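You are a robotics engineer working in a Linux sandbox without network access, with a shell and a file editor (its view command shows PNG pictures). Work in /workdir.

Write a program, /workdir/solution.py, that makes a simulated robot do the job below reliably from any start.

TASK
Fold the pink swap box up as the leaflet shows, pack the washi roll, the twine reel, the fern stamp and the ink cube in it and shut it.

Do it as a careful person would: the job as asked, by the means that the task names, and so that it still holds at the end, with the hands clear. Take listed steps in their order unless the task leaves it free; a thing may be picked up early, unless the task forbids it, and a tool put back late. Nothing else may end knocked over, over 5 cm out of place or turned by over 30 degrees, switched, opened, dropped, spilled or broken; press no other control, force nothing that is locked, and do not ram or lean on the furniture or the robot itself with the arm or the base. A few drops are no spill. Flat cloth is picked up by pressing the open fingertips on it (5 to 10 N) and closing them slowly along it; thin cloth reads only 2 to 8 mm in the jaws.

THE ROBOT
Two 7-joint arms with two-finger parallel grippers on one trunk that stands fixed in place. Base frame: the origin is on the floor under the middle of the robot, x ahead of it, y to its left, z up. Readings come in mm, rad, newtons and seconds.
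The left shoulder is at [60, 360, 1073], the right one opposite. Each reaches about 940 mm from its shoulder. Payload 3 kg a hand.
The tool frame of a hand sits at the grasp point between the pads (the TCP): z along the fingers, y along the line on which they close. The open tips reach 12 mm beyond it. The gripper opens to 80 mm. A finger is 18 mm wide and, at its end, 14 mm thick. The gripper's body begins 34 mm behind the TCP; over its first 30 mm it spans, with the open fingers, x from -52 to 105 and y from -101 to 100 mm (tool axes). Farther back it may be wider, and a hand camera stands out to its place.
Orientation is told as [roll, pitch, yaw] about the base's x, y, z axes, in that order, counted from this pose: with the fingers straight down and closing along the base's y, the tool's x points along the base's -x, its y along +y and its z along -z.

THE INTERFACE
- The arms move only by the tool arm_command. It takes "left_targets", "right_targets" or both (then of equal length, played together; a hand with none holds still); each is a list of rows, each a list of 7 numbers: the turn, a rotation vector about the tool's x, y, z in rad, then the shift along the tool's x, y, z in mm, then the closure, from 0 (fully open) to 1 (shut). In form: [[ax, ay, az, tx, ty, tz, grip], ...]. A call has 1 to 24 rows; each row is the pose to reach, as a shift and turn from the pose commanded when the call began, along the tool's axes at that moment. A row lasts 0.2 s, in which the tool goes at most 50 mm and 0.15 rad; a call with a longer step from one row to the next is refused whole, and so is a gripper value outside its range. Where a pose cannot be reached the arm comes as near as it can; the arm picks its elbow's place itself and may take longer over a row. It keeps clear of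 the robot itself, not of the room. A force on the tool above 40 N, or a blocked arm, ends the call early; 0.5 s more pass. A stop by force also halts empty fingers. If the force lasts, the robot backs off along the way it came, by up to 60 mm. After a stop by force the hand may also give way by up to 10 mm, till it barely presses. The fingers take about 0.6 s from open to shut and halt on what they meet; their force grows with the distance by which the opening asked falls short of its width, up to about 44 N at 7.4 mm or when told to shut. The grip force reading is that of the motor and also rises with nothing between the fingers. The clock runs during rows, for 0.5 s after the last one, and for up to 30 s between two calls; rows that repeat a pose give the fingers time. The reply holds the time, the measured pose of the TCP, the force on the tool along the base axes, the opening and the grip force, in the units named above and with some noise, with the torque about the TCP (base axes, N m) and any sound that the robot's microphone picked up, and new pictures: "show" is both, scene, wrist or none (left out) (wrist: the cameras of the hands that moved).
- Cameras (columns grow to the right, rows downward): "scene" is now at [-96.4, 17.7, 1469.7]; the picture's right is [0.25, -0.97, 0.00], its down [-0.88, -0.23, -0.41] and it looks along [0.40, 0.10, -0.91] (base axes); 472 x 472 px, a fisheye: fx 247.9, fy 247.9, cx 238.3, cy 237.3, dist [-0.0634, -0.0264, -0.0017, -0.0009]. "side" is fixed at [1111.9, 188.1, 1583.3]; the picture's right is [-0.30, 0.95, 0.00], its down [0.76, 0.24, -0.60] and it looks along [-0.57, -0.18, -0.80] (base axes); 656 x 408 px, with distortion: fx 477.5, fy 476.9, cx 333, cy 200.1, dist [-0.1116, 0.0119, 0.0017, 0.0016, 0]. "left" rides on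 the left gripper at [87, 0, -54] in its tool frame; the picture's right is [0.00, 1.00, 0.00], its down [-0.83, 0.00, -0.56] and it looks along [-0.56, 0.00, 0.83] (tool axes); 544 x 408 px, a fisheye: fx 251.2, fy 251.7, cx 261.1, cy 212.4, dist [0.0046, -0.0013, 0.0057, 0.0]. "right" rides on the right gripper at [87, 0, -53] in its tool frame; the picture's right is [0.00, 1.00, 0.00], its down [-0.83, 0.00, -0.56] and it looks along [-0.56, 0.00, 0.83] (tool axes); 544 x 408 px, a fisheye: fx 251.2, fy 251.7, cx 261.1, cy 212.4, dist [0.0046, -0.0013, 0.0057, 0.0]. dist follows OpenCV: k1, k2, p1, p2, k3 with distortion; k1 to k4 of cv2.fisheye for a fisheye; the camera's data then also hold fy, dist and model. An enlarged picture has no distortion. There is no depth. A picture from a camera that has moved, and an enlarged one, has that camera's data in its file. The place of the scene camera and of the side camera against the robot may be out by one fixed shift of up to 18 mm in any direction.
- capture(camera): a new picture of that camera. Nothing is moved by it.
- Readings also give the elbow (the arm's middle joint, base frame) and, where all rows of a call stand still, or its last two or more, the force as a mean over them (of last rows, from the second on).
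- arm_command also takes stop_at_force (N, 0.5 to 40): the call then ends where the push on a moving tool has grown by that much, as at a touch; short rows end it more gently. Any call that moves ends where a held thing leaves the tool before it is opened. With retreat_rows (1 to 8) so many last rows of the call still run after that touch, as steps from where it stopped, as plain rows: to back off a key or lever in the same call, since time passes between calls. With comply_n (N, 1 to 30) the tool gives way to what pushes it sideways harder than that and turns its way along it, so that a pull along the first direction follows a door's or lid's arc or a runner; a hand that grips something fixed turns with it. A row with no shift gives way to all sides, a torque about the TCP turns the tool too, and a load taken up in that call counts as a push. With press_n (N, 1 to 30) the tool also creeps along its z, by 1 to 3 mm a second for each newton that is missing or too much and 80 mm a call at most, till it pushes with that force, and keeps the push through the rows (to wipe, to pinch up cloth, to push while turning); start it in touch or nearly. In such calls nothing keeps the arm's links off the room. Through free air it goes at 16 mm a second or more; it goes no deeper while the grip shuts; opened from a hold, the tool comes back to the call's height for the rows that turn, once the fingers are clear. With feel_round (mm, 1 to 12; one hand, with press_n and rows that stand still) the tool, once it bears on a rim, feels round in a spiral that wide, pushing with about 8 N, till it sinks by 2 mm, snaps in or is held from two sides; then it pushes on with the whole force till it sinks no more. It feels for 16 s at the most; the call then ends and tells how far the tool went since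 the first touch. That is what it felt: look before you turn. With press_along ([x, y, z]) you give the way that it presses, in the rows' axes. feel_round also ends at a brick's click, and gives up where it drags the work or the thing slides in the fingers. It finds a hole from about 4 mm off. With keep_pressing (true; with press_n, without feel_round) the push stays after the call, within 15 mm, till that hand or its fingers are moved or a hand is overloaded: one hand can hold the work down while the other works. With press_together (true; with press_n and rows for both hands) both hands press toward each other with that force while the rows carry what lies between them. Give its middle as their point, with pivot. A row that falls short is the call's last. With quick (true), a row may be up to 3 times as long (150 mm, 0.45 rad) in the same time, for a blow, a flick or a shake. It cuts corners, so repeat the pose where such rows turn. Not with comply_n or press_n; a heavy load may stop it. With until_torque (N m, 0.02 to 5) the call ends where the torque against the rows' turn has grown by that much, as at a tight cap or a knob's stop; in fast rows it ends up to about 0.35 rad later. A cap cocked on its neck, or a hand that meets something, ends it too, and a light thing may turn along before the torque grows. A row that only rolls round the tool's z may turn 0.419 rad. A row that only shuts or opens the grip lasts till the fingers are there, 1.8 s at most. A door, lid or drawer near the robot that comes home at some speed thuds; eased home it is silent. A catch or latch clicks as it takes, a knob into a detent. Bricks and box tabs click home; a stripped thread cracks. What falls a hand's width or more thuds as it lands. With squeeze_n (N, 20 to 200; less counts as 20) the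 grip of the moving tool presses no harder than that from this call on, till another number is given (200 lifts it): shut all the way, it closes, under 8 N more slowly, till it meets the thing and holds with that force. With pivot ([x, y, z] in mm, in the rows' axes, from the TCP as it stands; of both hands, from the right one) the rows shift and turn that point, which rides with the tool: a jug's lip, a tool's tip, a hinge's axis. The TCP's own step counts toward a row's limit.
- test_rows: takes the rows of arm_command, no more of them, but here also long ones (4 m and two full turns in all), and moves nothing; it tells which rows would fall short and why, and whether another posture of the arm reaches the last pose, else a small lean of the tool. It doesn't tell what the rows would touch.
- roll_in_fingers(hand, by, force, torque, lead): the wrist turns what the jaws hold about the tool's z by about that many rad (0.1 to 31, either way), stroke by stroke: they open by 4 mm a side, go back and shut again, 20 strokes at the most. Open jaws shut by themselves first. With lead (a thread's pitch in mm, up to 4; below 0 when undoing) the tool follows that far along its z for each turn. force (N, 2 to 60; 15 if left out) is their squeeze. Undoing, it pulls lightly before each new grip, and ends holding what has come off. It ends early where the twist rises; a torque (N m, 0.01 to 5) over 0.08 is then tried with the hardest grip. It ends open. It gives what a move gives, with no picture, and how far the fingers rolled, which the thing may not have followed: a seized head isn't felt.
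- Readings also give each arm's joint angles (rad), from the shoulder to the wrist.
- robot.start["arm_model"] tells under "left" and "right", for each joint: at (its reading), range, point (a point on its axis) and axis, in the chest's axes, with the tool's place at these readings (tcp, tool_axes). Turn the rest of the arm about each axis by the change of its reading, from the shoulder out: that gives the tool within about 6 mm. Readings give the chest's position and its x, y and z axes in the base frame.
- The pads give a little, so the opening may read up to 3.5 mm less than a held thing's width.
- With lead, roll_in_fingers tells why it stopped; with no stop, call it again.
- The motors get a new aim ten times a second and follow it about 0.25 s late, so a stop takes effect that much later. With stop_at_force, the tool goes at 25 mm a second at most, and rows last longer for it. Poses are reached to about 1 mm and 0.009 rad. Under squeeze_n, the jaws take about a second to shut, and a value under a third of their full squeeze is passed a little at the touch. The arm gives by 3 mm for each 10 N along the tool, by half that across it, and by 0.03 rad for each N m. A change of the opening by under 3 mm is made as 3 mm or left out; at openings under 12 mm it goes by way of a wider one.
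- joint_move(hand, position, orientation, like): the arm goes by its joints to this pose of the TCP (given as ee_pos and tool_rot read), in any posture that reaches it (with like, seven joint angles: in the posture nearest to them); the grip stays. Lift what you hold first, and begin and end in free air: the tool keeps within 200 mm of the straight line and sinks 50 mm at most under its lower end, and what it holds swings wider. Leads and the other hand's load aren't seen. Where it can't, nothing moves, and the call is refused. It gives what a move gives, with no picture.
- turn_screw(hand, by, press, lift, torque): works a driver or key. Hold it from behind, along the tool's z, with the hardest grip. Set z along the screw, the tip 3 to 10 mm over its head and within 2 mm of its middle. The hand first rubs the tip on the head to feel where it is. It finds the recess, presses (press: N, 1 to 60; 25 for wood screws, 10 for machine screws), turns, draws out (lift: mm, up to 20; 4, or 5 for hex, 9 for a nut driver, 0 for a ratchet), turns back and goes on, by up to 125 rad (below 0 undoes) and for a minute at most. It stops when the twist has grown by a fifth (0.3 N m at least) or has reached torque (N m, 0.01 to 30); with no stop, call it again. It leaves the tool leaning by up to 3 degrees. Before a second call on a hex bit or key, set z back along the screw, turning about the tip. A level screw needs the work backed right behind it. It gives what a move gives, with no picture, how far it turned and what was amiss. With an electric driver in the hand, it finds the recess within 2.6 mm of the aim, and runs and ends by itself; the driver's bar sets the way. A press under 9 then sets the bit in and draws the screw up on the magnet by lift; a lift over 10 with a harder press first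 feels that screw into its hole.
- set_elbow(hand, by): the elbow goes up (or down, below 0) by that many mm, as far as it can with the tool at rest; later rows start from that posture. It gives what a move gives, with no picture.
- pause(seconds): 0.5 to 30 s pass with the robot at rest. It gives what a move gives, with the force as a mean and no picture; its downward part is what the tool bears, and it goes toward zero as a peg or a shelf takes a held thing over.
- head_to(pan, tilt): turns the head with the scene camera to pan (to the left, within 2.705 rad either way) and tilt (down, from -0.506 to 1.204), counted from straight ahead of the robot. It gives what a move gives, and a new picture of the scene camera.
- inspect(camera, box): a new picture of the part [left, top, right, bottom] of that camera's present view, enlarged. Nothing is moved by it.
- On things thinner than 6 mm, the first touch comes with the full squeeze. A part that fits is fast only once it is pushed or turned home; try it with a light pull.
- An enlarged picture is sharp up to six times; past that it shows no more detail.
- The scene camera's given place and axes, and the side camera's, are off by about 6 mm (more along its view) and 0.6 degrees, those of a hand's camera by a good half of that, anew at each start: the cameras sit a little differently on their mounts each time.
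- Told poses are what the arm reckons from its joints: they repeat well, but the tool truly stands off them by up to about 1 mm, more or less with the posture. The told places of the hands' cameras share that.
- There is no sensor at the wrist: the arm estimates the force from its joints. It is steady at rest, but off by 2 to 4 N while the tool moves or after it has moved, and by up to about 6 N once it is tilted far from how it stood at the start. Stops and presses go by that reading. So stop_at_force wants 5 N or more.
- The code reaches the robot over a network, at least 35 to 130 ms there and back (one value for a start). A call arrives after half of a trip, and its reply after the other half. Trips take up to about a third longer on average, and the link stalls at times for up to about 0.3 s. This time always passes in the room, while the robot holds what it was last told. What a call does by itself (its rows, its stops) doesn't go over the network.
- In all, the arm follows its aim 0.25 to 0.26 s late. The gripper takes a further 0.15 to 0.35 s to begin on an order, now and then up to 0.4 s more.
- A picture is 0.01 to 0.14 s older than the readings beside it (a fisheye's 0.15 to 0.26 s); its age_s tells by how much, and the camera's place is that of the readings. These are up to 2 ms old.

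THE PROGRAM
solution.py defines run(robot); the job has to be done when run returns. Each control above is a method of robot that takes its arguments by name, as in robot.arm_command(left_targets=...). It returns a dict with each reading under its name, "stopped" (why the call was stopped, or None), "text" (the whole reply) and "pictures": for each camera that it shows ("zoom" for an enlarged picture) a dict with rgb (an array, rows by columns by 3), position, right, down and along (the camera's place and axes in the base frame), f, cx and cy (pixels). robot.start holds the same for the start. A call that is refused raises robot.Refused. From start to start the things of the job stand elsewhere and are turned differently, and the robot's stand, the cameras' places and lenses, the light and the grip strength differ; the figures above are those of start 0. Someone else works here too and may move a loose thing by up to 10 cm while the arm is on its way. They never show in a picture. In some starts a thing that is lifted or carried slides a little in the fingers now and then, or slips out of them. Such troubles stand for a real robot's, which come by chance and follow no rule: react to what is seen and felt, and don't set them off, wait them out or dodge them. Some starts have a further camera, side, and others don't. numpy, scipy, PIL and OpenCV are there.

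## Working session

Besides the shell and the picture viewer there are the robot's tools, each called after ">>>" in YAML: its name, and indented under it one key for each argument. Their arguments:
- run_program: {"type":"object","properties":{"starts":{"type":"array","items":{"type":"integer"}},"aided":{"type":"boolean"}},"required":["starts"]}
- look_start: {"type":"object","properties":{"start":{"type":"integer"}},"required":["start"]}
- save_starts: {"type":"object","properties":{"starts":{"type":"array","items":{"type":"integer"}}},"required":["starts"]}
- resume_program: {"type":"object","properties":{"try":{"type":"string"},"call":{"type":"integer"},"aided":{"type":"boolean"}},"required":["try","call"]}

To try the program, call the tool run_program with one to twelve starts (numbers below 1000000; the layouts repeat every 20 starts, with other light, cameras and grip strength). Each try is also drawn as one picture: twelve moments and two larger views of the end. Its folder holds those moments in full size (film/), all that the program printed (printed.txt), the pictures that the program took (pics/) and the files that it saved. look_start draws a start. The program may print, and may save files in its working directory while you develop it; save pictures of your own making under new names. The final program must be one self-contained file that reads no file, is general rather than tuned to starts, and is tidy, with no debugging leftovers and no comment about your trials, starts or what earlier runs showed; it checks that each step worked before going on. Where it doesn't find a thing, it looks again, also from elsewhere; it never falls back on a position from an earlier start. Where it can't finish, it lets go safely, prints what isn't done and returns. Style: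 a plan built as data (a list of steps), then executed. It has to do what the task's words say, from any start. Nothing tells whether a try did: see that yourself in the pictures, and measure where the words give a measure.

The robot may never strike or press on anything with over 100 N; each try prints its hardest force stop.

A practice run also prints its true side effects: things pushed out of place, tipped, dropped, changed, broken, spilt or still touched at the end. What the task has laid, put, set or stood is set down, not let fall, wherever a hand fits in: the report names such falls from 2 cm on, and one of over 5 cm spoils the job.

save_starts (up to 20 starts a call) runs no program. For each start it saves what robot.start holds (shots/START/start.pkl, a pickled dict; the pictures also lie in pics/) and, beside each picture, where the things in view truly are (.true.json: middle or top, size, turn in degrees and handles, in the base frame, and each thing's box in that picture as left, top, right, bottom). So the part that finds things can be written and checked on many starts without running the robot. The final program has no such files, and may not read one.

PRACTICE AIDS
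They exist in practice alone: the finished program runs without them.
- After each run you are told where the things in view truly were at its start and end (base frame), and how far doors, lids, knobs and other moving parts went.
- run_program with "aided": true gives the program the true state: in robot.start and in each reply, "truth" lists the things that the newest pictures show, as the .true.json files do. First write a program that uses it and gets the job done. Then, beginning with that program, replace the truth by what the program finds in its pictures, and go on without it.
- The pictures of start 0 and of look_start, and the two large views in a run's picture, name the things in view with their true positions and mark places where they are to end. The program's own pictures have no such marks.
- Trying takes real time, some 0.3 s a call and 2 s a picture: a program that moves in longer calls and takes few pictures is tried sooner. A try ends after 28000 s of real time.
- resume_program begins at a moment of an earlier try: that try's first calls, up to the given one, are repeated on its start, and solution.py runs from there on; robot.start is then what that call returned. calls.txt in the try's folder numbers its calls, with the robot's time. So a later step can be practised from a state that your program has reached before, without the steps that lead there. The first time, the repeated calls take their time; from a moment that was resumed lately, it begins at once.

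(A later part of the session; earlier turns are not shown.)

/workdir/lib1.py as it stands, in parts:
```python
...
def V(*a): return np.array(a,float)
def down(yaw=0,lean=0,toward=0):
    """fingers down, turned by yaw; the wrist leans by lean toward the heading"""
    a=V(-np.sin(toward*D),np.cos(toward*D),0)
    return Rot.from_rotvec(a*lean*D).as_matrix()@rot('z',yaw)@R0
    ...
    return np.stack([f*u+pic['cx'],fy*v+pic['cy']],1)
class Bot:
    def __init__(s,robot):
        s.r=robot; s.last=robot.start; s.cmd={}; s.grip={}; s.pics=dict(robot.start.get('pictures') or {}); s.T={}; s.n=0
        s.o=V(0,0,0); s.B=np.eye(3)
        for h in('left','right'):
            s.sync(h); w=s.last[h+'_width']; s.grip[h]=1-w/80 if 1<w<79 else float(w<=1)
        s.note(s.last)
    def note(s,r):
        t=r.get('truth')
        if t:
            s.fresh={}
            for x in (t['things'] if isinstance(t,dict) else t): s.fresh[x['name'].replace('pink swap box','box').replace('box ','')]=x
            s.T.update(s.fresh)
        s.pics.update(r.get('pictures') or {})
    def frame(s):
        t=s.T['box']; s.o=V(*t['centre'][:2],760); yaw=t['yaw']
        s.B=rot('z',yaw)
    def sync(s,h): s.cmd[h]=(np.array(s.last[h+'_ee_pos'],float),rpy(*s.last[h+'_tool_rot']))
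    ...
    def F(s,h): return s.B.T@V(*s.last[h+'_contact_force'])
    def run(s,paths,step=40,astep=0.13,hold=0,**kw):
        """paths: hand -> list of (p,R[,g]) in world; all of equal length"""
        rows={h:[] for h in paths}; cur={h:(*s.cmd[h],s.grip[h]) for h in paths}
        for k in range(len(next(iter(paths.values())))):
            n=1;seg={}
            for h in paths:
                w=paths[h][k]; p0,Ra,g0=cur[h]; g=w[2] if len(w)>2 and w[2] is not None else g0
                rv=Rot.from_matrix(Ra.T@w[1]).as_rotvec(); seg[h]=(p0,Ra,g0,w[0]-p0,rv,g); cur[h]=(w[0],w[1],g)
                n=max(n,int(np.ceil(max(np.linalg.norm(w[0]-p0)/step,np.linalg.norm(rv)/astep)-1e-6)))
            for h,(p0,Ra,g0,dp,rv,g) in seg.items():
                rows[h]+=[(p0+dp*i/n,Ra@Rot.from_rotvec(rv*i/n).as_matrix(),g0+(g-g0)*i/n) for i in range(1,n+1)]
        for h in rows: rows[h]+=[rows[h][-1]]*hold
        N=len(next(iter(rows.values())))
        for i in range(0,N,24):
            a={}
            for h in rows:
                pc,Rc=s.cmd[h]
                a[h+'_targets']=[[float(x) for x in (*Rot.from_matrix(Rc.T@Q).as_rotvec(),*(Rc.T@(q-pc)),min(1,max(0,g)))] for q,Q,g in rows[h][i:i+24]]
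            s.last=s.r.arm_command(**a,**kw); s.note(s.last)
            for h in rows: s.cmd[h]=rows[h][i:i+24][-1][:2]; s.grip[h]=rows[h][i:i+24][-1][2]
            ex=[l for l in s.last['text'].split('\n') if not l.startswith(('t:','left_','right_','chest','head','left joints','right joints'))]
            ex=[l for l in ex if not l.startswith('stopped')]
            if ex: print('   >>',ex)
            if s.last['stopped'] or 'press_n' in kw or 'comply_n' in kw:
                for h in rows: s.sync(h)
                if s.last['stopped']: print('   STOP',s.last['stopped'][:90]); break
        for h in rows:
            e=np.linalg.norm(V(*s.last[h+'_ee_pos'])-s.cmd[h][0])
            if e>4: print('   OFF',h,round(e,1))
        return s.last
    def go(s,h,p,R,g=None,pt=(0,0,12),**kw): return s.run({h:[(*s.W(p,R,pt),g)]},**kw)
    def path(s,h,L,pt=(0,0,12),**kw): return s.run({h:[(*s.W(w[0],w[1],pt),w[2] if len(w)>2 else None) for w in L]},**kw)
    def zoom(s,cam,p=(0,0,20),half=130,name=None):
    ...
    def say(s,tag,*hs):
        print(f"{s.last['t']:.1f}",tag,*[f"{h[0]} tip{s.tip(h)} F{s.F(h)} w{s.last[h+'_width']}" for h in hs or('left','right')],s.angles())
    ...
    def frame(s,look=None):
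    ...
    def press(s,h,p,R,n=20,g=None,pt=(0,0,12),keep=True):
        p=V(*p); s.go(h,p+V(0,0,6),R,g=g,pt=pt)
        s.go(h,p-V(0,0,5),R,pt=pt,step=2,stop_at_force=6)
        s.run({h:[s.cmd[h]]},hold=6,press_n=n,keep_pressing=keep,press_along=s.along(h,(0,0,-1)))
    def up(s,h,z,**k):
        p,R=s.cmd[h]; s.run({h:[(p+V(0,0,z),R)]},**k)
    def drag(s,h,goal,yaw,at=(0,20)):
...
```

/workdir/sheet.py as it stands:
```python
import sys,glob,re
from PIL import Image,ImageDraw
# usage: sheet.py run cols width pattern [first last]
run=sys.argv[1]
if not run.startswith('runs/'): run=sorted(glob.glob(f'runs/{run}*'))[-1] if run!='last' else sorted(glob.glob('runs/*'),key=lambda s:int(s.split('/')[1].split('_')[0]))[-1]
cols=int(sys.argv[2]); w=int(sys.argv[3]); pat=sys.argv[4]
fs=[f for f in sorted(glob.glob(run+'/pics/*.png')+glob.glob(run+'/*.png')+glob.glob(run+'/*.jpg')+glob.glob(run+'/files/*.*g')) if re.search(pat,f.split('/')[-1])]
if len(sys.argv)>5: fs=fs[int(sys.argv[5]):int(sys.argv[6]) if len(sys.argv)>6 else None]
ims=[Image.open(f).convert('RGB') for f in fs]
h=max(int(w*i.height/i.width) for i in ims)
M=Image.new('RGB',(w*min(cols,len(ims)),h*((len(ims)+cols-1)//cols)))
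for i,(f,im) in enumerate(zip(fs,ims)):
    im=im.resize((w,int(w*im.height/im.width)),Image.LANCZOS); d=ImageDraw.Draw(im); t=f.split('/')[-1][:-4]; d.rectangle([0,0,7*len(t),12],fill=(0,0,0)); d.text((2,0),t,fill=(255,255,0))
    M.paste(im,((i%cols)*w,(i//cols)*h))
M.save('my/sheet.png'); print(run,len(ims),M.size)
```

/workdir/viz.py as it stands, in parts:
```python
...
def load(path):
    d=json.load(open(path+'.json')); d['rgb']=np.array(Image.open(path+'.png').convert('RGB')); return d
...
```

View /workdir/shots/0/pics/000_side.png

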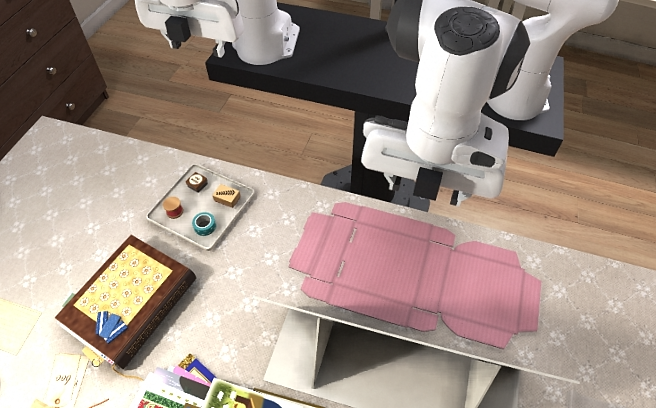

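View /workdir/my/leaf.png

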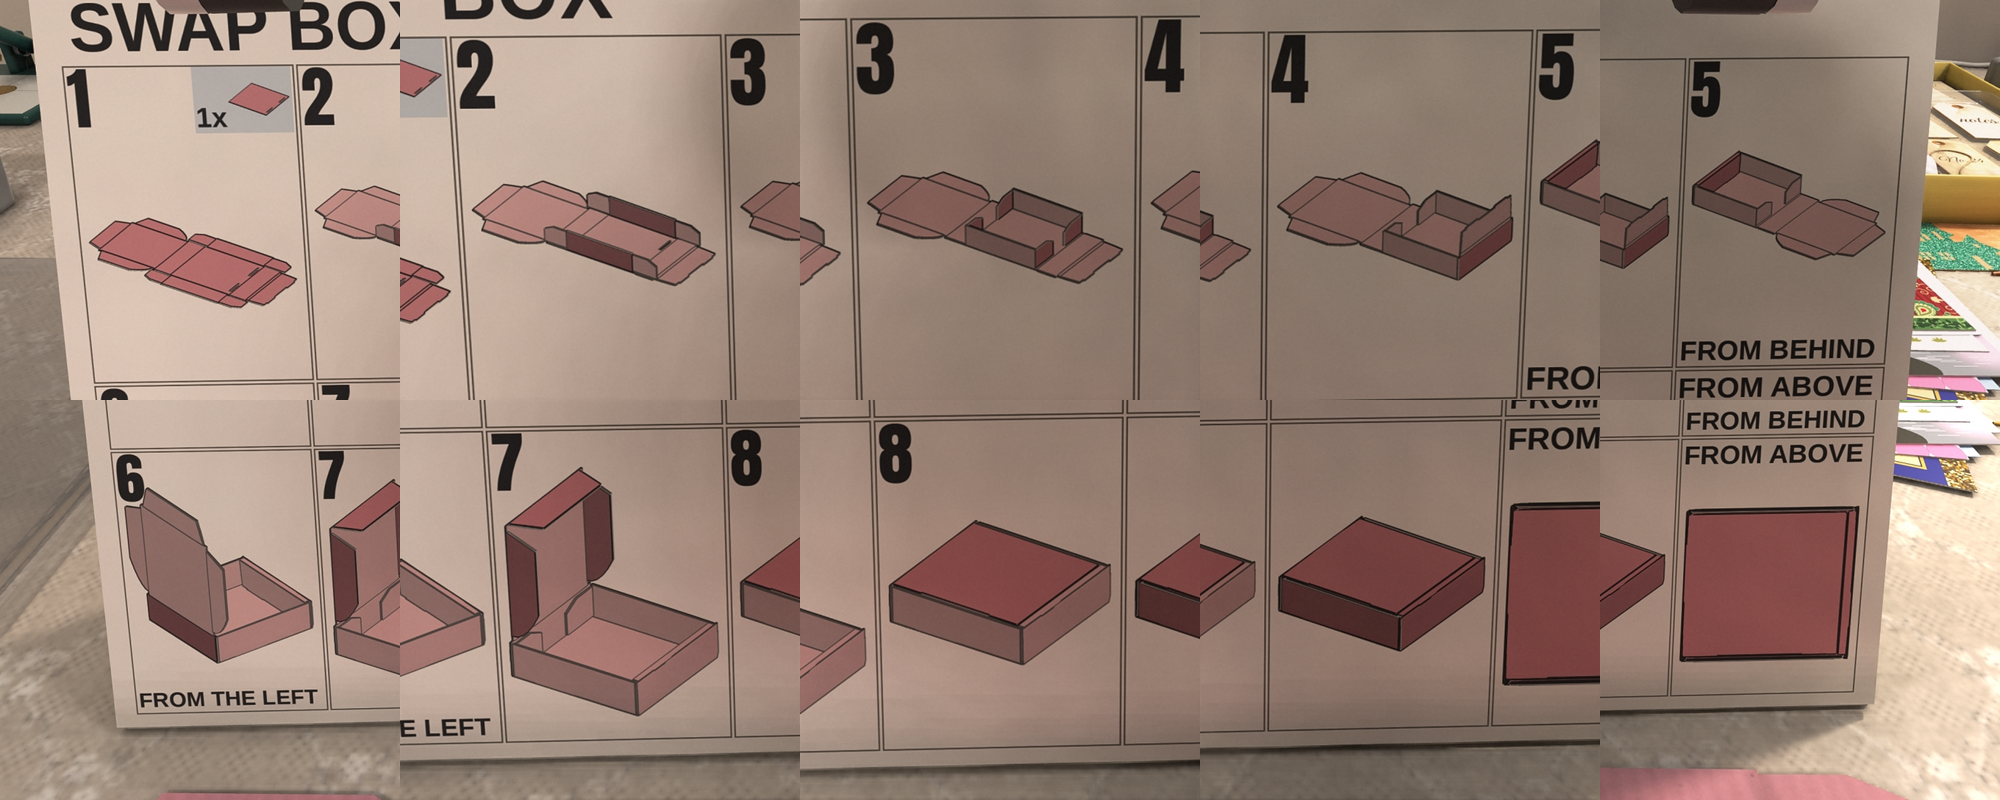

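View /workdir/my/hand.png

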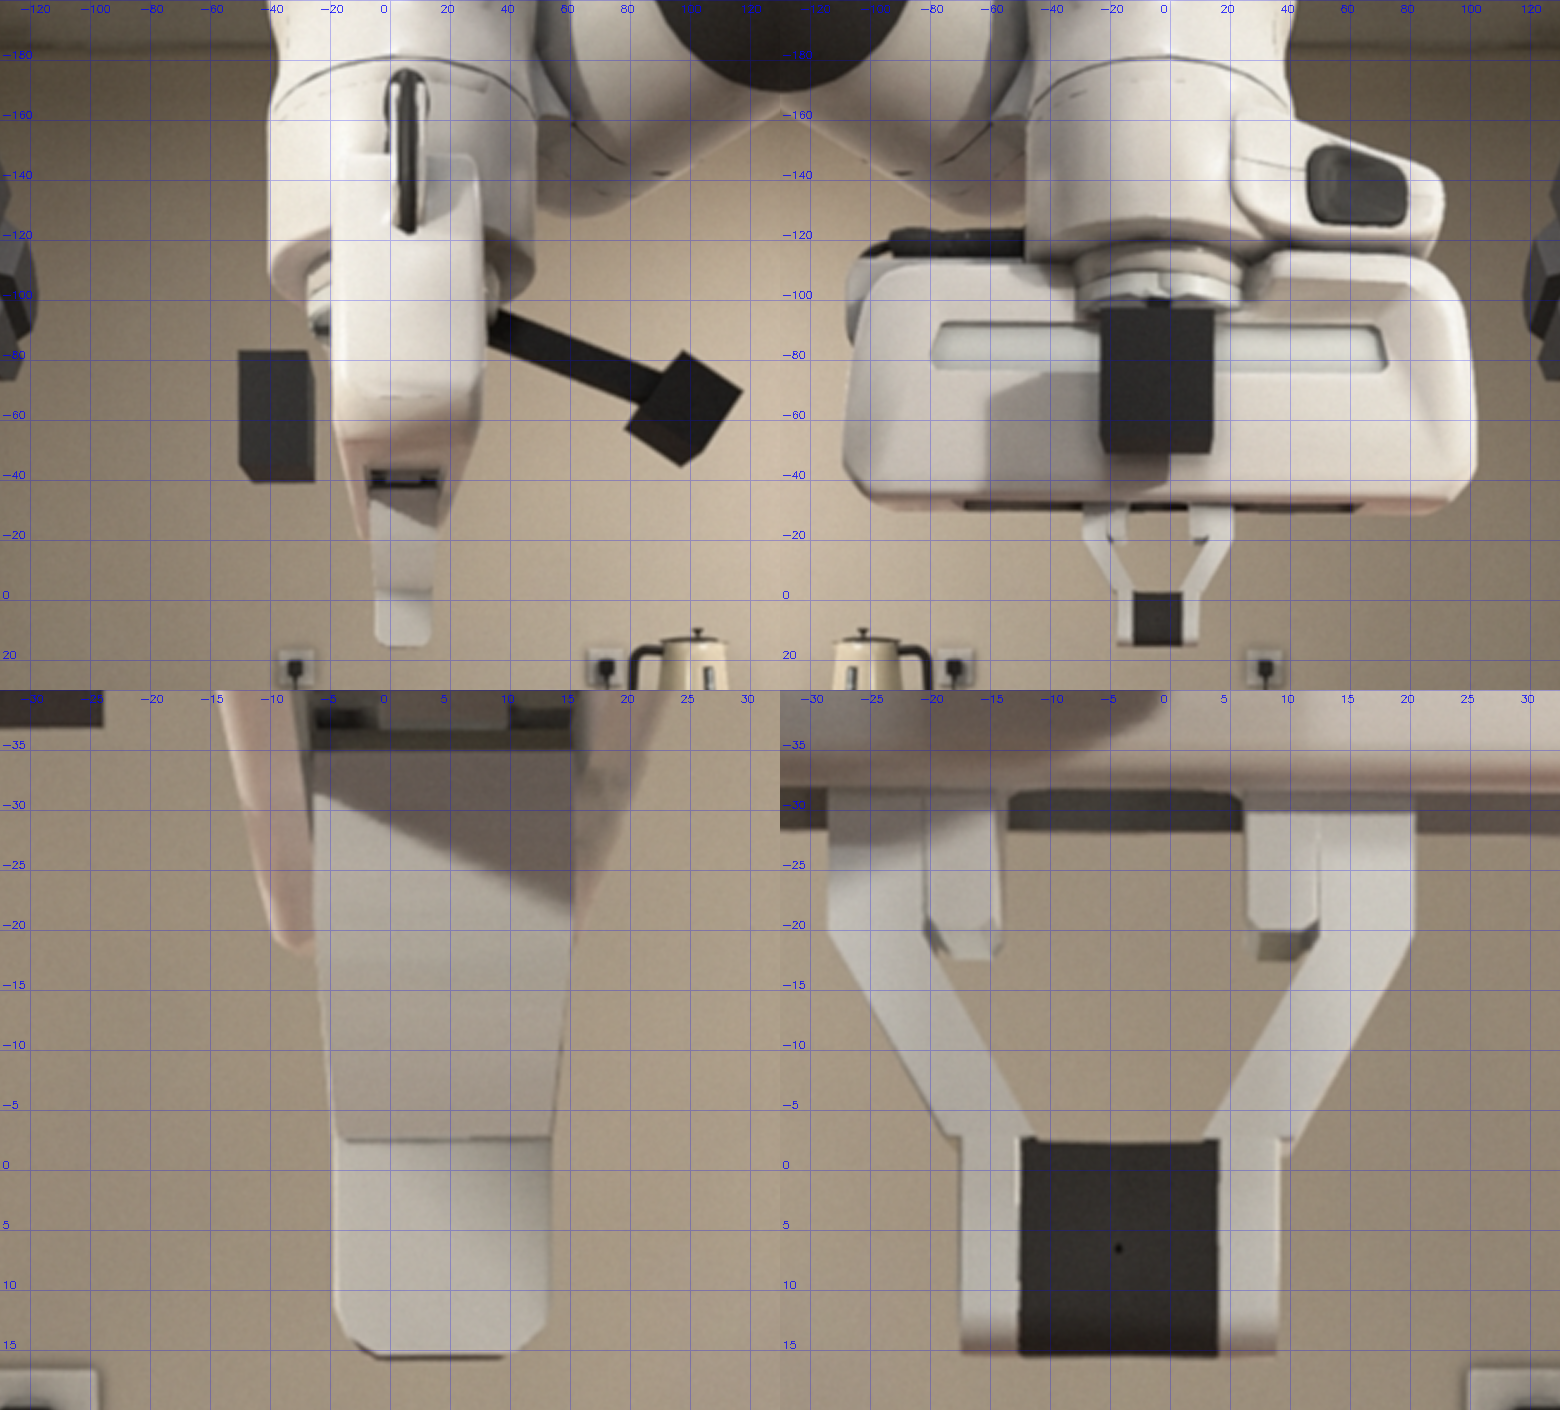

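```bash
cd /workdir; python3 - <<'E'
s=open('lib1.py').read()
s=s.replace("""    def up(s,h,z,**k):
        p,R=s.cmd[h]; s.run({h:[(p+V(0,0,z),R)]},**k)""","""    def up(s,h,z,g=None,**k):
        p,R=s.cmd[h]; s.run({h:[(p+V(0,0,z),R,g)]},hold=1,quiet=True,**k); s.sync(h)
    def grip_to(s,h,w,hold=0,**k): s.run({h:[(*s.cmd[h],1-w/80)]},hold=hold,**k)""")
s=s.replace("def run(s,paths,step=40,astep=0.13,hold=0,**kw):","def run(s,paths,step=40,astep=0.13,hold=0,quiet=False,**kw):")
s=s.replace("if e>4: print","if e>4 and not quiet: print")
s=s.replace("print('   STOP',s.last['stopped'][:90]); break","(None if 'stop_at_force' in kw and 'as much as' in s.last['stopped'] else print('   STOP',s.last['stopped'][:150])); break")
open('lib1.py','w').write(s)
E
cat > steps2.py <<'E'
def look(b,half=170,p=(0,0,20)):
    b.note(b.r.capture(camera='side')) if 'side' not in b.pics else None
    b.zoom('side',p=p,half=half)
def left_side(b):
    b.up('right',90)
    H=down(180)
    b.go('left',(-20,260,160),down(90),g=1)
    b.go('right',(15,-35,90),down(0),g=1); b.sync('right')
    b.press('right',(15,-35,3),down(0),22); b.say('hold')
    Wk=down(180,35,180); pt=(9,0,10)
    b.go('left',(-160,120,120),down(150,20,180),pt=pt)
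    b.go('left',(-140,55,30),Wk,pt=pt); b.go('left',(-130,55,-10),Wk,pt=pt); b.sync('left')
    def at(a,r=30,off=1.4): 
        a=a*D; return (-(74+r*np.cos(a)+off*np.sin(a)),55,1.4+r*np.sin(a)-off*np.cos(a))
    b.go('left',(-104,55,-8),Wk,pt=pt); b.say('under')
    for A in ((0,10,20,30,40,50,60),(70,80,90),(100,110,120,128)):
        b.path('left',[(at(t),Wk) for t in A],pt=pt,hold=2); b.say(f'fold {A[-1]}')
    look(b)
    b.r.pause(seconds=10)
    b.path('left',[(at(t),Wk) for t in (110,90,70,50)]+[((-125,55,40),Wk),((-125,55,130),Wk)],pt=pt); b.say('off')
def ear(b,h,sx,sy,R,hold=3):
    # the inner finger's pad middle follows the path; the hand's middle is 40 further out
    hx,hy=79,75.5
    def at(a,r=36):
        a=a*D; n=V(np.cos(a),np.sin(a))          # outward normal of the ear (x out, y along)
        c=V(hx-r*np.sin(a),hy+r*np.cos(a))+n*(1.4+6.7*abs(n[0])+9*abs(n[1]))
        return (sx*(c[0]+46.7),sy*c[1],14)
    p=V(*at(0))+V(sx*10,0,0)
    b.go(h,p+V(0,0,60),R,g=0); b.sync(h); b.go(h,p,R)
    b.path(h,[(at(a),R) for a in range(0,91,15)],hold=1); b.say('ear 90',h)
    b.path(h,[(at(a),R) for a in range(105,151,15)],hold=1); b.say('ear 150',h)
    q=V(sx*77,sy*42,14)
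    b.path(h,[(q+V(sx*10,0,0),R,0.3),(q,R,0.6),(q,R,1)],hold=hold*5,squeeze_n=20); b.say('pinch',h)
    look(b)
    b.path(h,[(q,R,0.5),(q,R,0),(q,R,0)],hold=2); b.up(h,60); b.say('off',h)
E
cat lib1.py steps1.py steps2.py > solution.py; cat >> solution.py <<'E'
def run(robot):
    b=Bot(robot); b.frame(look='side'); look(b); b.frame()
    left_side(b)
    b.up('right',100); b.frame()
    b.go('left',(0,120,130),down(90),g=1);b.go('right',(0,-130,130),down(0),g=0)
    b.press('left',(0,100,3),down(90,15,90),20)
    ear(b,'right',1,-1,down(90))
    ear(b,'right',-1,-1,down(90))
    look(b)
E
```

```text
(no output)
```

>>> resume_program:
  try: "runs/014_start0"
  call: 37
  aided: true

```text
start 0: the program ran to its end; ended at 150 s after 41 calls; force stops 2, the hardest at 45 N; side effects: swap box on the floor; picture: runs/015_start0/film.png
truly, at the start (base frame, mm): pink swap box middle [646.0, 144.0, 761.0], turned -1.0 degrees; washi roll middle [679.0, -223.0, 774.0], turned -100.0 degrees; pink swap box inside top [646.0, 146.0, 763.0], turned -1.0 degrees; twine reel middle [665.0, -301.0, 779.0], turned -100.0 degrees; fern stamp middle [601.0, -209.0, 775.0], turned -96.0 degrees; ink cube middle [587.0, -287.0, 774.0], turned -105.0 degrees; pink swap box back wall middle [647.0, 245.0, 761.0], turned to -0.0 degrees (shut 90.0, open 0.0); box leaflet middle [855.0, 217.0, 883.0], turned -89.0 degrees; pink swap box right side middle [742.0, 143.0, 761.0], turned to 0.0 degrees (shut 90.0, open 0.0); pink swap box left side middle [551.0, 145.0, 761.0], turned to 0.0 degrees (shut 90.0, open 0.0); pink swap box right back ear middle [743.0, 243.0, 761.0], turned to 0.0 degrees (shut 90.0, open 0.0); pink swap box left back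 ear middle [552.0, 245.0, 761.0], turned to 0.0 degrees (shut 90.0, open 0.0); pink swap box front wall middle [645.0, 43.0, 761.0], turned to -0.0 degrees (shut 90.0, open 0.0); pink swap box lid middle [648.0, 340.0, 761.0], turned to 0.0 degrees (shut 90.0, open 0.0); pink swap box wall top middle [645.0, 19.0, 761.0], turned to 0.0 degrees (shut 90.0, open 0.0); pink swap box right lid wing middle [734.0, 342.0, 761.0], turned to 0.0 degrees (shut 90.0, open 0.0)
truly, at the end (base frame, mm): pink swap box middle [357.0, 93.0, 7.0], turned -150.0 degrees; washi roll middle [679.0, -223.0, 774.0], turned -100.0 degrees; pink swap box inside top [358.0, 92.0, 9.0], turned -150.0 degrees; twine reel middle [665.0, -301.0, 779.0], turned -100.0 degrees; fern stamp middle [601.0, -209.0, 775.0], turned -96.0 degrees; ink cube middle [587.0, -287.0, 774.0], turned -105.0 degrees; box leaflet middle [855.0, 217.0, 883.0], turned -89.0 degrees; cream goods tray middle [633.0, -255.0, 766.0], turned -100.0 degrees
truly, parts that move: pink swap box back wall turns from 90 (shut) to 0 (open) degrees: -0 at the start, -1.2 to 14.1 on the way, 7.2 at the end; pink swap box right side turns from 90 (shut) to 0 (open) degrees: 0 at the start, 0 to 131 on the way, 76 at the end; pink swap box left side turns from 90 (shut) to 0 (open) degrees: 0 at the start, 0 to 24.9 on the way, 10 at the end; pink swap box right back ear turns from 90 (shut) to 0 (open) degrees: 0 at the start, -36.5 to 1.4 on the way, -35.9 at the end; pink swap box left back ear turns from 90 (shut) to 0 (open) degrees: 0 at the start, 0 to 11.3 on the way, 7.3 at the end; pink swap box front wall turns from 90 (shut) to 0 (open) degrees: -0 at the start, -0.1 to 6.2 on the way, -0.1 at the end; pink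 swap box lid turns from 90 (shut) to 0 (open) degrees: 0 at the start, -0.1 to 8.2 on the way, 4.5 at the end; pink swap box wall top turns from 90 (shut) to 0 (open) degrees: 0 at the start, 0 to 0 on the way, -0 at the end
61.0] 0.0 tilt 0
   >> ['left hand out of reach, approached as far as the arm can: row 6 (row 6: the arm would meet the other arm; short by 12.0 mm and 0.122 rad)']
   OFF left 141.3
   OFF left 89.4
117.3 ear 90 r tip[ 89.8 -85.   13.7] F[ 1.1 -1.3  0.9] w79.9 backwall=1.3 frontwall=1.5 Lside=10.0 Rside=68.0 | box [514.0, 172.0, 802.0] 1.0 tilt 68
118.9 ear 150 r tip[ 97.6 -49.   13.5] F[-1.8 -0.8  0.5] w79.9 frontwall=0.7 Lside=10.0 Rfrontear=-22.0 Rside=68.0 | box [516.0, 172.0, 799.0] 1.0 tilt 66
126.7 pinch r tip[ 78.  -41.6  14.5] F[ 2.6 -0.3  1.6] w0.0 backwall=3.3 frontwall=0.5 Lside=10.0 Rside=68.0 | box [507.0, 172.0, 799.0] 0.0 tilt 70
130.8 off r tip[ 78.  -41.4  73.6] F[-4.2  0.7 -1.2] w79.6 Lside=10.0 Rfrontear=-22.3 Rside=68.0 | box [515.0, 172.0, 797.0] 1.0 tilt 66
   >> ['stops so far: 1, the hardest at 44 N']
   STOP stopped in row 4 (left hand): the force on the tool passed its limit at 44 N (the readings are from after the stop); the commanded pose is now the mea
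   >> ['stops so far: 2, the hardest at 45 N']
   STOP stopped in row 4 (left hand): the force on the tool passed its limit at 45 N (the readings are from after the stop); the commanded pose is now the mea
   >> ['stops so far: 2, the hardest at 45 N']
136.2 ear 90 r tip[-87.1 -86.9  12.2] F[-1.7 -2.3 -0.3] w79.6 backwall=14.1 Lbackear=11.3 Llidwing=2.2 Lside=10.0 lid=8.2 Rbackear=-16.3 Rfrontear=-22.8 Rside=68.5 | box [451.0, 167.0, 723.0] -90.0 tilt 71
   >> ['right hand out of reach, approached as far as the arm can: row 4 (row 4: the arm would meet the other arm; short by 9.0 mm and 0.0 rad)', 'stops so far: 2, the hardest at 45 N']
   OFF right 11.4
137.6 ear 150 r tip[-89.9 -58.7  12.5] F[-0.9 -4.4  0.3] w79.6 backwall=10.7 Lbackear=8.6 Llidwing=1.9 Lside=10.0 lid=6.1 Rbackear=-35.9 Rfrontear=-22.8 Rside=85.0 | box [457.0, 176.0, 714.0] -91.0 tilt 74
   >> ['stops so far: 2, the hardest at 45 N']
   OFF right 12.7
145.7 pinch r tip[-68.9 -51.6  11.8] F[-2.7 -3.2  0.1] w0.0 backwall=7.0 Lbackear=7.3 Llidwing=1.5 Lside=10.0 lid=4.6 Rbackear=-36.5 Rfrontear=-22.8 Rside=76.0 | box [471.0, 187.0, 708.0] -90.0 tilt 78
   >> ['stops so far: 2, the hardest at 45 N']
   OFF right 12.6
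   >> ['right hand out of reach, approached as far as the arm can: row 2 (row 2: the arm would meet the other arm; short by 23.0 mm and 0.0 rad)', 'heard: thud', 'stops so far: 2, the hardest at 45 N']
149.6 off r tip[-70.2 -50.4  50. ] F[-2.1 -1.6 -1.5] w79.9  | box [367.0, 93.0, 7.0] -142.0 tilt 2
```

```bash
cd /workdir; cut -c1-420 runs/015_start0/printed.txt | head -30
```

```text
78.3 hold l tip[-19.6 259.4 160.2] F[-0.9 -0.1 -0.9] w0.0 r tip[ 16.  -34.3   2.9] F[-9.3 -7.2 21.6] w0.0 Rside=77.3 | box [553.0, 171.0, 761.0] 0.0 tilt 0
85.2 under l tip[-111.7   56.7  -15.2] F[-7.5  3.5 -1.1] w0.0 r tip[ 18.  -33.5   2.9] F[-4.9 -3.3 21.4] w0.0 Lside=1.4 Rside=77.3 | box [555.0, 172.0, 761.0] 0.0 tilt 0
   >> ['left hand out of reach, approached as far as the arm can: row 4 (row 4: the arm would meet the other arm; short by 5.0 mm and 0.0 rad)']
   OFF left 21.0
86.5 fold 60 l tip[-109.    55.5    3.1] F[-3.1  2.  -3.5] w0.0 r tip[ 18.2 -33.5   2.9] F[-4.9 -4.9 21.4] w0.0 Lside=24.9 Rside=77.3 | box [556.0, 172.0, 761.0] 0.0 tilt 0
   >> ['left hand out of reach, approached as far as the arm can: row 1 (row 1: the arm would meet the other arm; short by 5.0 mm and 0.0 rad)']
   OFF left 34.8
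87.3 fold 90 l tip[-109.1   55.2    3.3] F[-3.   2.1 -3. ] w0.0 r tip[ 18.2 -33.5   2.9] F[-5.  -4.7 21.4] w0.0 Lside=24.9 Rside=77.3 | box [556.0, 172.0, 761.0] 0.0 tilt 0
   >> ['left hand out of reach, approached as far as the arm can: row 1 (row 1: the arm would meet the other arm; short by 5.0 mm and 0.0 rad)']
   OFF left 48.9
88.1 fold 128 l tip[-109.1   55.2    3.3] F[-3.   2.1 -2.8] w0.0 r tip[ 18.2 -33.5   2.9] F[-4.9 -4.7 21.5] w0.0 Lside=24.8 Rside=77.3 | box [556.0, 172.0, 761.0] 0.0 tilt 0
   OFF left 49.0
101.0 off l tip[-177.7   55.8  107.6] F[-0.5  0.6 -0.4] w0.0 r tip[ 18.4 -33.3   2.9] F[-4.5 -3.9 20.8] w0.0 Lside=10.8 Rside=77.3 | box [556.0, 172.0, 761.0] 0.0 tilt 0
   >> ['left hand out of reach, approached as far as the arm can: row 6 (row 6: the arm would meet the other arm; short by 12.0 mm and 0.122 rad)']
   OFF left 141.3
   OFF left 89.4
117.3 ear 90 r tip[ 89.8 -85.   13.7] F[ 1.1 -1.3  0.9] w79.9 backwall=1.3 frontwall=1.5 Lside=10.0 Rside=68.0 | box [514.0, 172.0, 802.0] 1.0 tilt 68
118.9 ear 150 r tip[ 97.6 -49.   13.5] F[-1.8 -0.8  0.5] w79.9 frontwall=0.7 Lside=10.0 Rfrontear=-22.0 Rside=68.0 | box [516.0, 172.0, 799.0] 1.0 tilt 66
126.7 pinch r tip[ 78.  -41.6  14.5] F[ 2.6 -0.3  1.6] w0.0 backwall=3.3 frontwall=0.5 Lside=10.0 Rside=68.0 | box [507.0, 172.0, 799.0] 0.0 tilt 70
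130.8 off r tip[ 78.  -41.4  73.6] F[-4.2  0.7 -1.2] w79.6 Lside=10.0 Rfrontear=-22.3 Rside=68.0 | box [515.0, 172.0, 797.0] 1.0 tilt 66
   >> ['stops so far: 1, the hardest at 44 N']
   STOP stopped in row 4 (left hand): the force on the tool passed its limit at 44 N (the readings are from after the stop); the commanded pose is now the mea
   >> ['stops so far: 2, the hardest at 45 N']
   STOP stopped in row 4 (left hand): the force on the tool passed its limit at 45 N (the readings are from after the stop); the commanded pose is now the mea
   >> ['stops so far: 2, the hardest at 45 N']
136.2 ear 90 r tip[-87.1 -86.9  12.2] F[-1.7 -2.3 -0.3] w79.6 backwall=14.1 Lbackear=11.3 Llidwing=2.2 Lside=10.0 lid=8.2 Rbackear=-16.3 Rfrontear=-22.8 Rside=68.5 | box [451.0, 167.0, 723.0] -90.0 tilt 71
   >> ['right hand out of reach, approached as far as the arm can: row 4 (row 4: the arm would meet the other arm; short by 9.0 mm and 0.0 rad)', 'stops so far: 2, the hardest at 45 N']
   OFF right 11.4
137.6 ear 150 r tip[-89.9 -58.7  12.5] F[-0.9 -4.4  0.3] w79.6 backwall=10.7 Lbackear=8.6 Llidwing=1.9 Lside=10.0 lid=6.1 Rbackear=-35.9 Rfrontear=-22.8 Rside=85.0 | box [457.0, 176.0, 714.0] -91.0 tilt 74
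   >> ['stops so far: 2, the hardest at 45 N']
```

View /workdir/runs/015_start0/film.png

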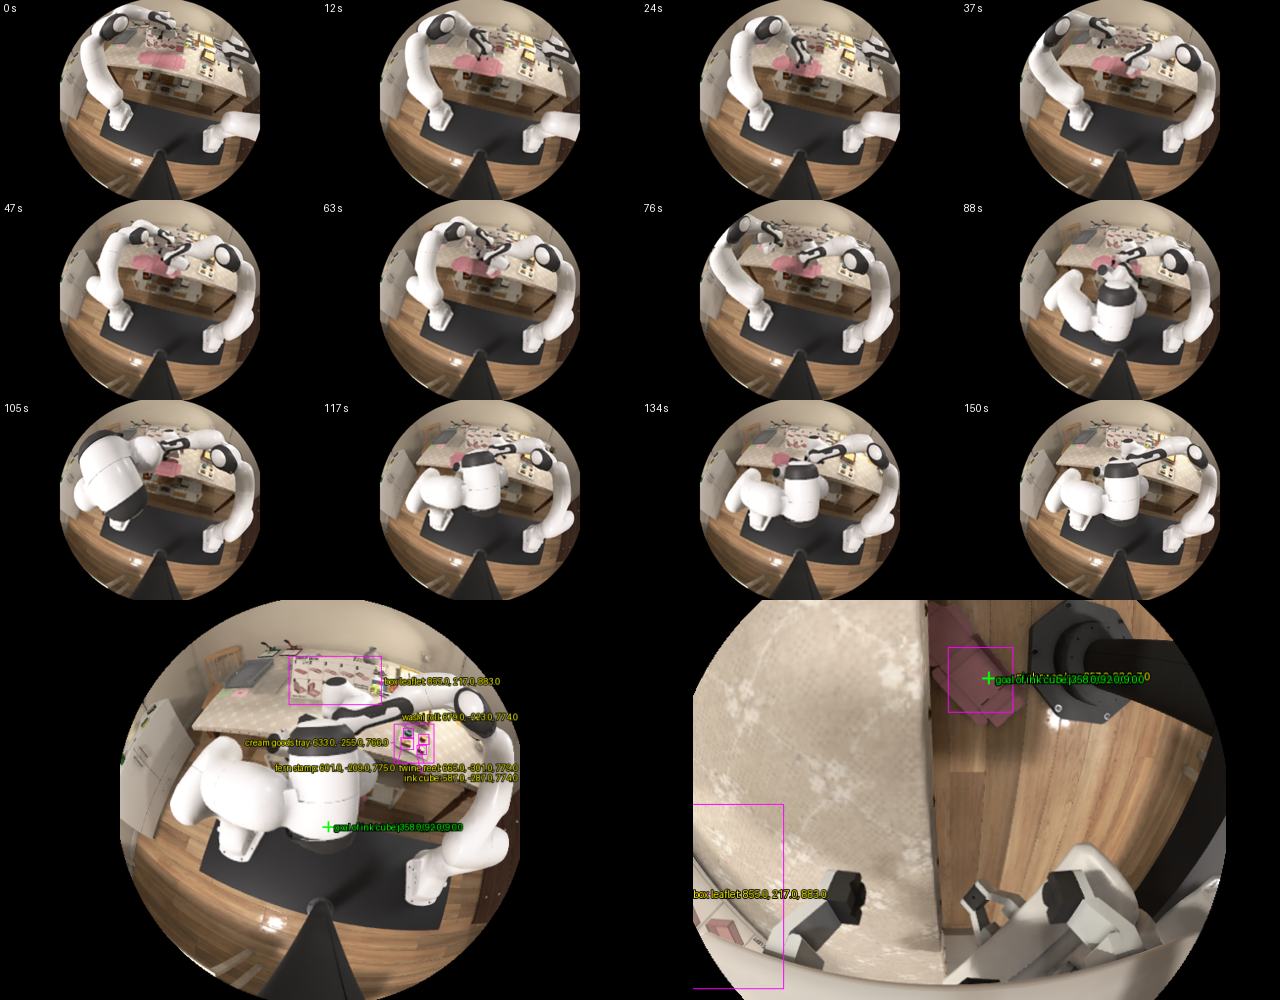

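```bash
cd /workdir; python3 - <<'E'
s=open('lib1.py').read()
s=s.replace("            if ex: print('   >>',ex)\n","            ex=[l for l in ex if not l.startswith('stops so far')]\n            if ex: print('   >>',ex)\n            if any('out of reach' in l for l in ex) or (s.last['stopped'] and 'passed its limit' in s.last['stopped']): s.say('ABORT '+str(s.last['stopped'])[:100]); s.zoom('side',half=260); raise SystemExit_()\n")
s=s.replace("class Bot:","class SystemExit_(Exception): pass\nclass Bot:")
open('lib1.py','w').write(s)
s=open('steps2.py').read()
a=s.index('def left_side'); e=s.index('def ear')
s=s[:a]+'''def left_side(b):
    b.up('right',90)
    Wk=down(0,30,180); pt=(-9,0,10); Y=-45
    b.go('right',(-130,-130,130),down(0,15,180),g=1)
    H=down(-180)
    b.go('left',(40,100,130),down(-90),g=1);b.go('left',(20,45,90),H); b.sync('left')
    b.press('left',(20,45,3),H,22); b.say('hold')
    b.go('right',(-140,Y,30),Wk,pt=pt); b.go('right',(-130,Y,-15),Wk,pt=pt); b.sync('right')
    def at(a,r=30,off=1.4): 
        a=a*D; return (-(74+r*np.cos(a)+off*np.sin(a)),Y,1.4+r*np.sin(a)-off*np.cos(a))
    b.go('right',(-106,Y,-15),Wk,pt=pt); b.say('under')
    for A in ((-10,0,10),(20,30,40,50,60),(70,80,90),(100,110,120,128)):
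        b.path('right',[(at(t),Wk) for t in A],pt=pt,hold=2); b.say(f'fold {A[-1]}')
    look(b)
    b.r.pause(seconds=10)
    b.path('right',[(at(t),Wk) for t in (110,90,70,50)]+[((-125,Y,40),Wk),((-125,Y,130),Wk)],pt=pt); b.say('off')
'''+s[e:]
open('steps2.py','w').write(s)
E
cat > mk.sh <<'E'
#!/bin/bash
# usage: mk.sh files... <<< body of run
cat lib1.py "$@" > solution.py
{ echo "def body(b):"; sed 's/^/    /'; echo "def run(robot):"; echo "    try: body(Bot(robot))"; echo "    except SystemExit_: pass"; } >> solution.py
python3 -m py_compile solution.py
E
chmod +x mk.sh; ./mk.sh steps1.py steps2.py <<'E'
b.frame(look='side'); look(b); b.frame()
left_side(b)
b.up('left',100); b.frame()
b.go('left',(0,150,100),down(-90),g=1);b.sync('left');b.go('right',(0,-130,130),down(90),g=0)
b.press('left',(0,150,3),down(-90),20)
ear(b,'right',1,-1,down(90))
ear(b,'right',-1,-1,down(90))
look(b)
E
```

```text
(no output)
```

>>> resume_program:
  try: "runs/014_start0"
  call: 37
  aided: true

```text
start 0: the program ran to its end; ended at 105 s after 20 calls; force stops 0; side effects: swap box is still touched; picture: runs/016_start0/film.png
truly, at the start (base frame, mm): pink swap box middle [646.0, 144.0, 761.0], turned -1.0 degrees; washi roll middle [679.0, -223.0, 774.0], turned -100.0 degrees; pink swap box inside top [646.0, 146.0, 763.0], turned -1.0 degrees; twine reel middle [665.0, -301.0, 779.0], turned -100.0 degrees; fern stamp middle [601.0, -209.0, 775.0], turned -96.0 degrees; ink cube middle [587.0, -287.0, 774.0], turned -105.0 degrees; pink swap box back wall middle [647.0, 245.0, 761.0], turned to -0.0 degrees (shut 90.0, open 0.0); box leaflet middle [855.0, 217.0, 883.0], turned -89.0 degrees; pink swap box right side middle [742.0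, 143.0, 761.0], turned to 0.0 degrees (shut 90.0, open 0.0); pink swap box left side middle [551.0, 145.0, 761.0], turned to 0.0 degrees (shut 90.0, open 0.0); pink swap box right back ear middle [743.0, 243.0, 761.0], turned to 0.0 degrees (shut 90.0, open 0.0); pink swap box left back ear middle [552.0, 245.0, 761.0], turned to 0.0 degrees (shut 90.0, open 0.0); pink swap box front wall middle [645.0, 43.0, 761.0], turned to -0.0 degrees (shut 90.0, open 0.0); pink swap box lid middle [648.0, 340.0, 761.0], turned to 0.0 degrees (shut 90.0, open 0.0); pink swap box wall top middle [645.0, 19.0, 761.0], turned to 0.0 degrees (shut 90.0, open 0.0); pink swap box right lid wing middle [734.0, 342.0, 761.0], turned to 0.0 degrees (shut 90.0, open 0.0)
truly, at the end (base frame, mm): pink swap box middle [557.0, 169.0, 761.0], turned 2.0 degrees; washi roll middle [679.0, -223.0, 774.0], turned -100.0 degrees; pink swap box inside top [557.0, 170.0, 763.0], turned 2.0 degrees; twine reel middle [665.0, -301.0, 779.0], turned -100.0 degrees; fern stamp middle [601.0, -209.0, 775.0], turned -96.0 degrees; ink cube middle [587.0, -287.0, 774.0], turned -105.0 degrees; pink swap box back wall middle [554.0, 269.0, 761.0], turned to 0.0 degrees (shut 90.0, open 0.0); pink swap box right side middle [636.0, 171.0, 783.0], turned to 77.3 degrees (shut 90.0, open 0.0); pink swap box right back ear middle [633.0, 271.0, 782.0], turned to 0.1 degrees (shut 90.0, open 0.0); pink swap box left side middle [476.0, 166.0, 782.0], turned to 70.8 degrees (shut 90.0, open 0.0); pink swap box left back ear middle [473.0, 266.0, 782.0], turned to 0.1 degrees (shut 90.0, open 0.0); pink swap box left front ear middle [479.0, 63.0, 782.0], turned to 0.0 degrees (shut 90.0, open 0.0); pink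 swap box front wall middle [560.0, 68.0, 762.0], turned to 0.0 degrees (shut 90.0, open 0.0); pink swap box lid middle [551.0, 365.0, 762.0], turned to -0.0 degrees (shut 90.0, open 0.0); pink swap box right front ear middle [639.0, 68.0, 782.0], turned to 0.2 degrees (shut 90.0, open 0.0); pink swap box right lid wing middle [637.0, 370.0, 762.0], turned to 0.0 degrees (shut 90.0, open 0.0)
truly, parts that move: pink swap box back wall turns from 90 (shut) to 0 (open) degrees: -0 at the start, -0 to -0 on the way, 0 at the end; pink swap box right side turns from 90 (shut) to 0 (open) degrees: 0 at the start, 0 to 77.4 on the way, 77.3 at the end; pink swap box left side turns from 90 (shut) to 0 (open) degrees: 0 at the start, 0 to 120.2 on the way, 70.8 at the end; pink swap box right back ear turns from 90 (shut) to 0 (open) degrees: 0 at the start, 0 to 0.1 on the way, 0.1 at the end; pink swap box left back ear turns from 90 (shut) to 0 (open) degrees: 0 at the start, 0 to 0.1 on the way, 0.1 at the end; pink swap box front wall turns from 90 (shut) to 0 (open) degrees: -0 at the start, -0 to -0 on the way, 0 at the end; pink swap box lid turns from 90 (shut) to 0 (open) degrees: 0 at the start, 0 to 0 on the way, -0 at the end; pink swap box wall top turns from 90 (shut) to 0 (open) degrees: 0 at the start, 0 to 0 on the way, 0 at the end
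81.7 hold l tip[20.4 44.5  2.9] F[-6.9  3.5 22.1] w0.0 r tip[-129.8 -129.7  130. ] F[-0.2 -0.5 -0.8] w0.0 Rside=77.4 | box [552.0, 170.0, 761.0] 0.0 tilt 0
84.8 under l tip[21.6 44.5  3.1] F[-3.7  3.7 20.5] w0.0 r tip[-113.1  -44.7  -21.6] F[-1.1 -0.1 -1.3] w0.0 Rside=77.3 | box [554.0, 170.0, 761.0] 1.0 tilt 0
86.3 fold 10 l tip[22.1 44.4  3.1] F[-1.3  2.4 21.3] w0.0 r tip[-111.3  -45.4   -3. ] F[-4.3 -2.6 -5.4] w0.0 Lside=21.4 Rside=77.3 | box [555.0, 169.0, 761.0] 1.0 tilt 0
88.3 fold 60 l tip[22.4 44.1  3.3] F[-1.   2.2 21.3] w0.0 r tip[-96.9 -45.4  19.4] F[-4.9 -1.4 -3.7] w0.0 Lside=55.5 Rside=77.3 | box [555.0, 169.0, 761.0] 1.0 tilt 0
89.8 fold 90 l tip[23.2 43.7  3.1] F[ 0.5  0.3 20.7] w0.0 r tip[-83.3 -44.7  25.6] F[-8.6 -0.  -1.4] w0.0 Lside=79.5 Rside=77.3 | box [557.0, 169.0, 761.0] 2.0 tilt 0
91.6 fold 128 l tip[23.3 43.7  3.1] F[ 0.6  0.1 22.6] w0.0 r tip[-64.  -44.1  21.8] F[-6.6 -0.6  3. ] w0.0 Lside=119.9 Rside=77.3 | box [557.0, 169.0, 761.0] 2.0 tilt 0
   >> ['right hand out of reach, approached as far as the arm can: row 8 (row 8: the arm would meet the other arm; short by 10.0 mm and 0.0 rad)']
104.4 ABORT None l tip[23.5 43.7  3.1] F[ 0.7  0.5 22.5] w0.0 r tip[-131.4  -45.3  113.4] F[-1.1 -0.9  0. ] w0.0 Lside=70.8 Rside=77.3 | box [557.0, 169.0, 761.0] 2.0 tilt 0
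```

```bash
cd /workdir; python3 sheet.py last 3 650 'zoom' -3; python3 - <<'E'
import pickle,numpy as np
d=pickle.load(open('/workdir/shots/0/start.pkl','rb'))
print(d.keys()); 
import json
print(json.dumps(d['arm_model'],default=lambda x:np.round(x,3).tolist())[:2500])
E
```

```text
runs/016_start0 3 (1950, 408)
dict_keys(['stopped', 'text', 't', 'left_ee_pos', 'left_tool_rot', 'left_contact_force', 'left_wrist_torque', 'left_width', 'left_grasp_force', 'left_joint angles', 'left_elbow', 'right_ee_pos', 'right_tool_rot', 'right_contact_force', 'right_wrist_torque', 'right_width', 'right_grasp_force', 'right_joint angles', 'right_elbow', 'chest position', 'chest axes', 'head pan, tilt', 'pictures', 'arm_model'])
{"left": {"at": [0.20961, 0.25098, 0.07662, 1.89717, -0.02269, 0.99431, 0.29653], "range": [[-2.86234, 2.86234], [-1.72788, 1.72788], [-2.86234, 2.86234], [0.10472, 3.03687], [-2.86234, 2.86234], [-0.57596, 3.12414], [-3.64774, 2.07694]], "point": [[60.0, 360.0, 0.0], [60.0, 360.0, 0.0], [136.8, 343.7, 306.1], [213.4, 320.9, 285.7], [564.8, 215.6, 145.5], [564.8, 215.6, 145.5], [649.0, 189.9, 38.5]], "axis": [[0.0, 0.0, -1.0], [0.2081, 0.9781, 0.0], [-0.2429, 0.0517, -0.9687], [0.2801, 0.9598, -0.019], [-0.8019, 0.2448, 0.5451], [0.292, 0.9564, -0.0001], [-0.0001, 0.0001, 1.0]], "slides": [false, false, false, false, false, false, false], "tcp": [649.0, 189.8, -61.5], "tool_axes": [[-1.0, -0.0002, -0.0001], [-0.0002, 1.0, -0.0001], [0.0001, -0.0001, -1.0]]}, "right": {"at": [0.08936, -0.39794, 0.07941, 2.56738, 0.0356, 0.97302, 0.1405], "range": [[-2.86234, 2.86234], [-1.72788, 1.72788], [-2.86234, 2.86234], [0.10472, 3.03687], [-2.86234, 2.86234], [-0.57596, 3.12414], [-3.64774, 2.07694]], "point": [[60.0, -360.0, 0.0], [60.0, -360.0, 0.0], [-62.0, -370.9, 291.3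], [13.0, -357.6, 323.2], [372.5, -303.3, 174.6], [372.5, -303.3, 174.6], [459.4, -291.0, 67.5]], "axis": [[0.0, 0.0, 1.0], [-0.0892, 0.996, 0.0], [-0.3859, -0.0345, 0.9219], [-0.1617, 0.9864, -0.0307], [0.8174, 0.1164, -0.5642], [-0.1419, 0.9899, -0.0013], [-0.0015, -0.0015, -1.0]], "slides": [false, false, false, false, false, false, false], "tcp": [459.3, -291.2, -32.5], "tool_axes": [[-1.0, -0.0019, 0.0015], [-0.0019, 1.0, -0.0015], [-0.0015, -0.0015, -1.0]]}}
```

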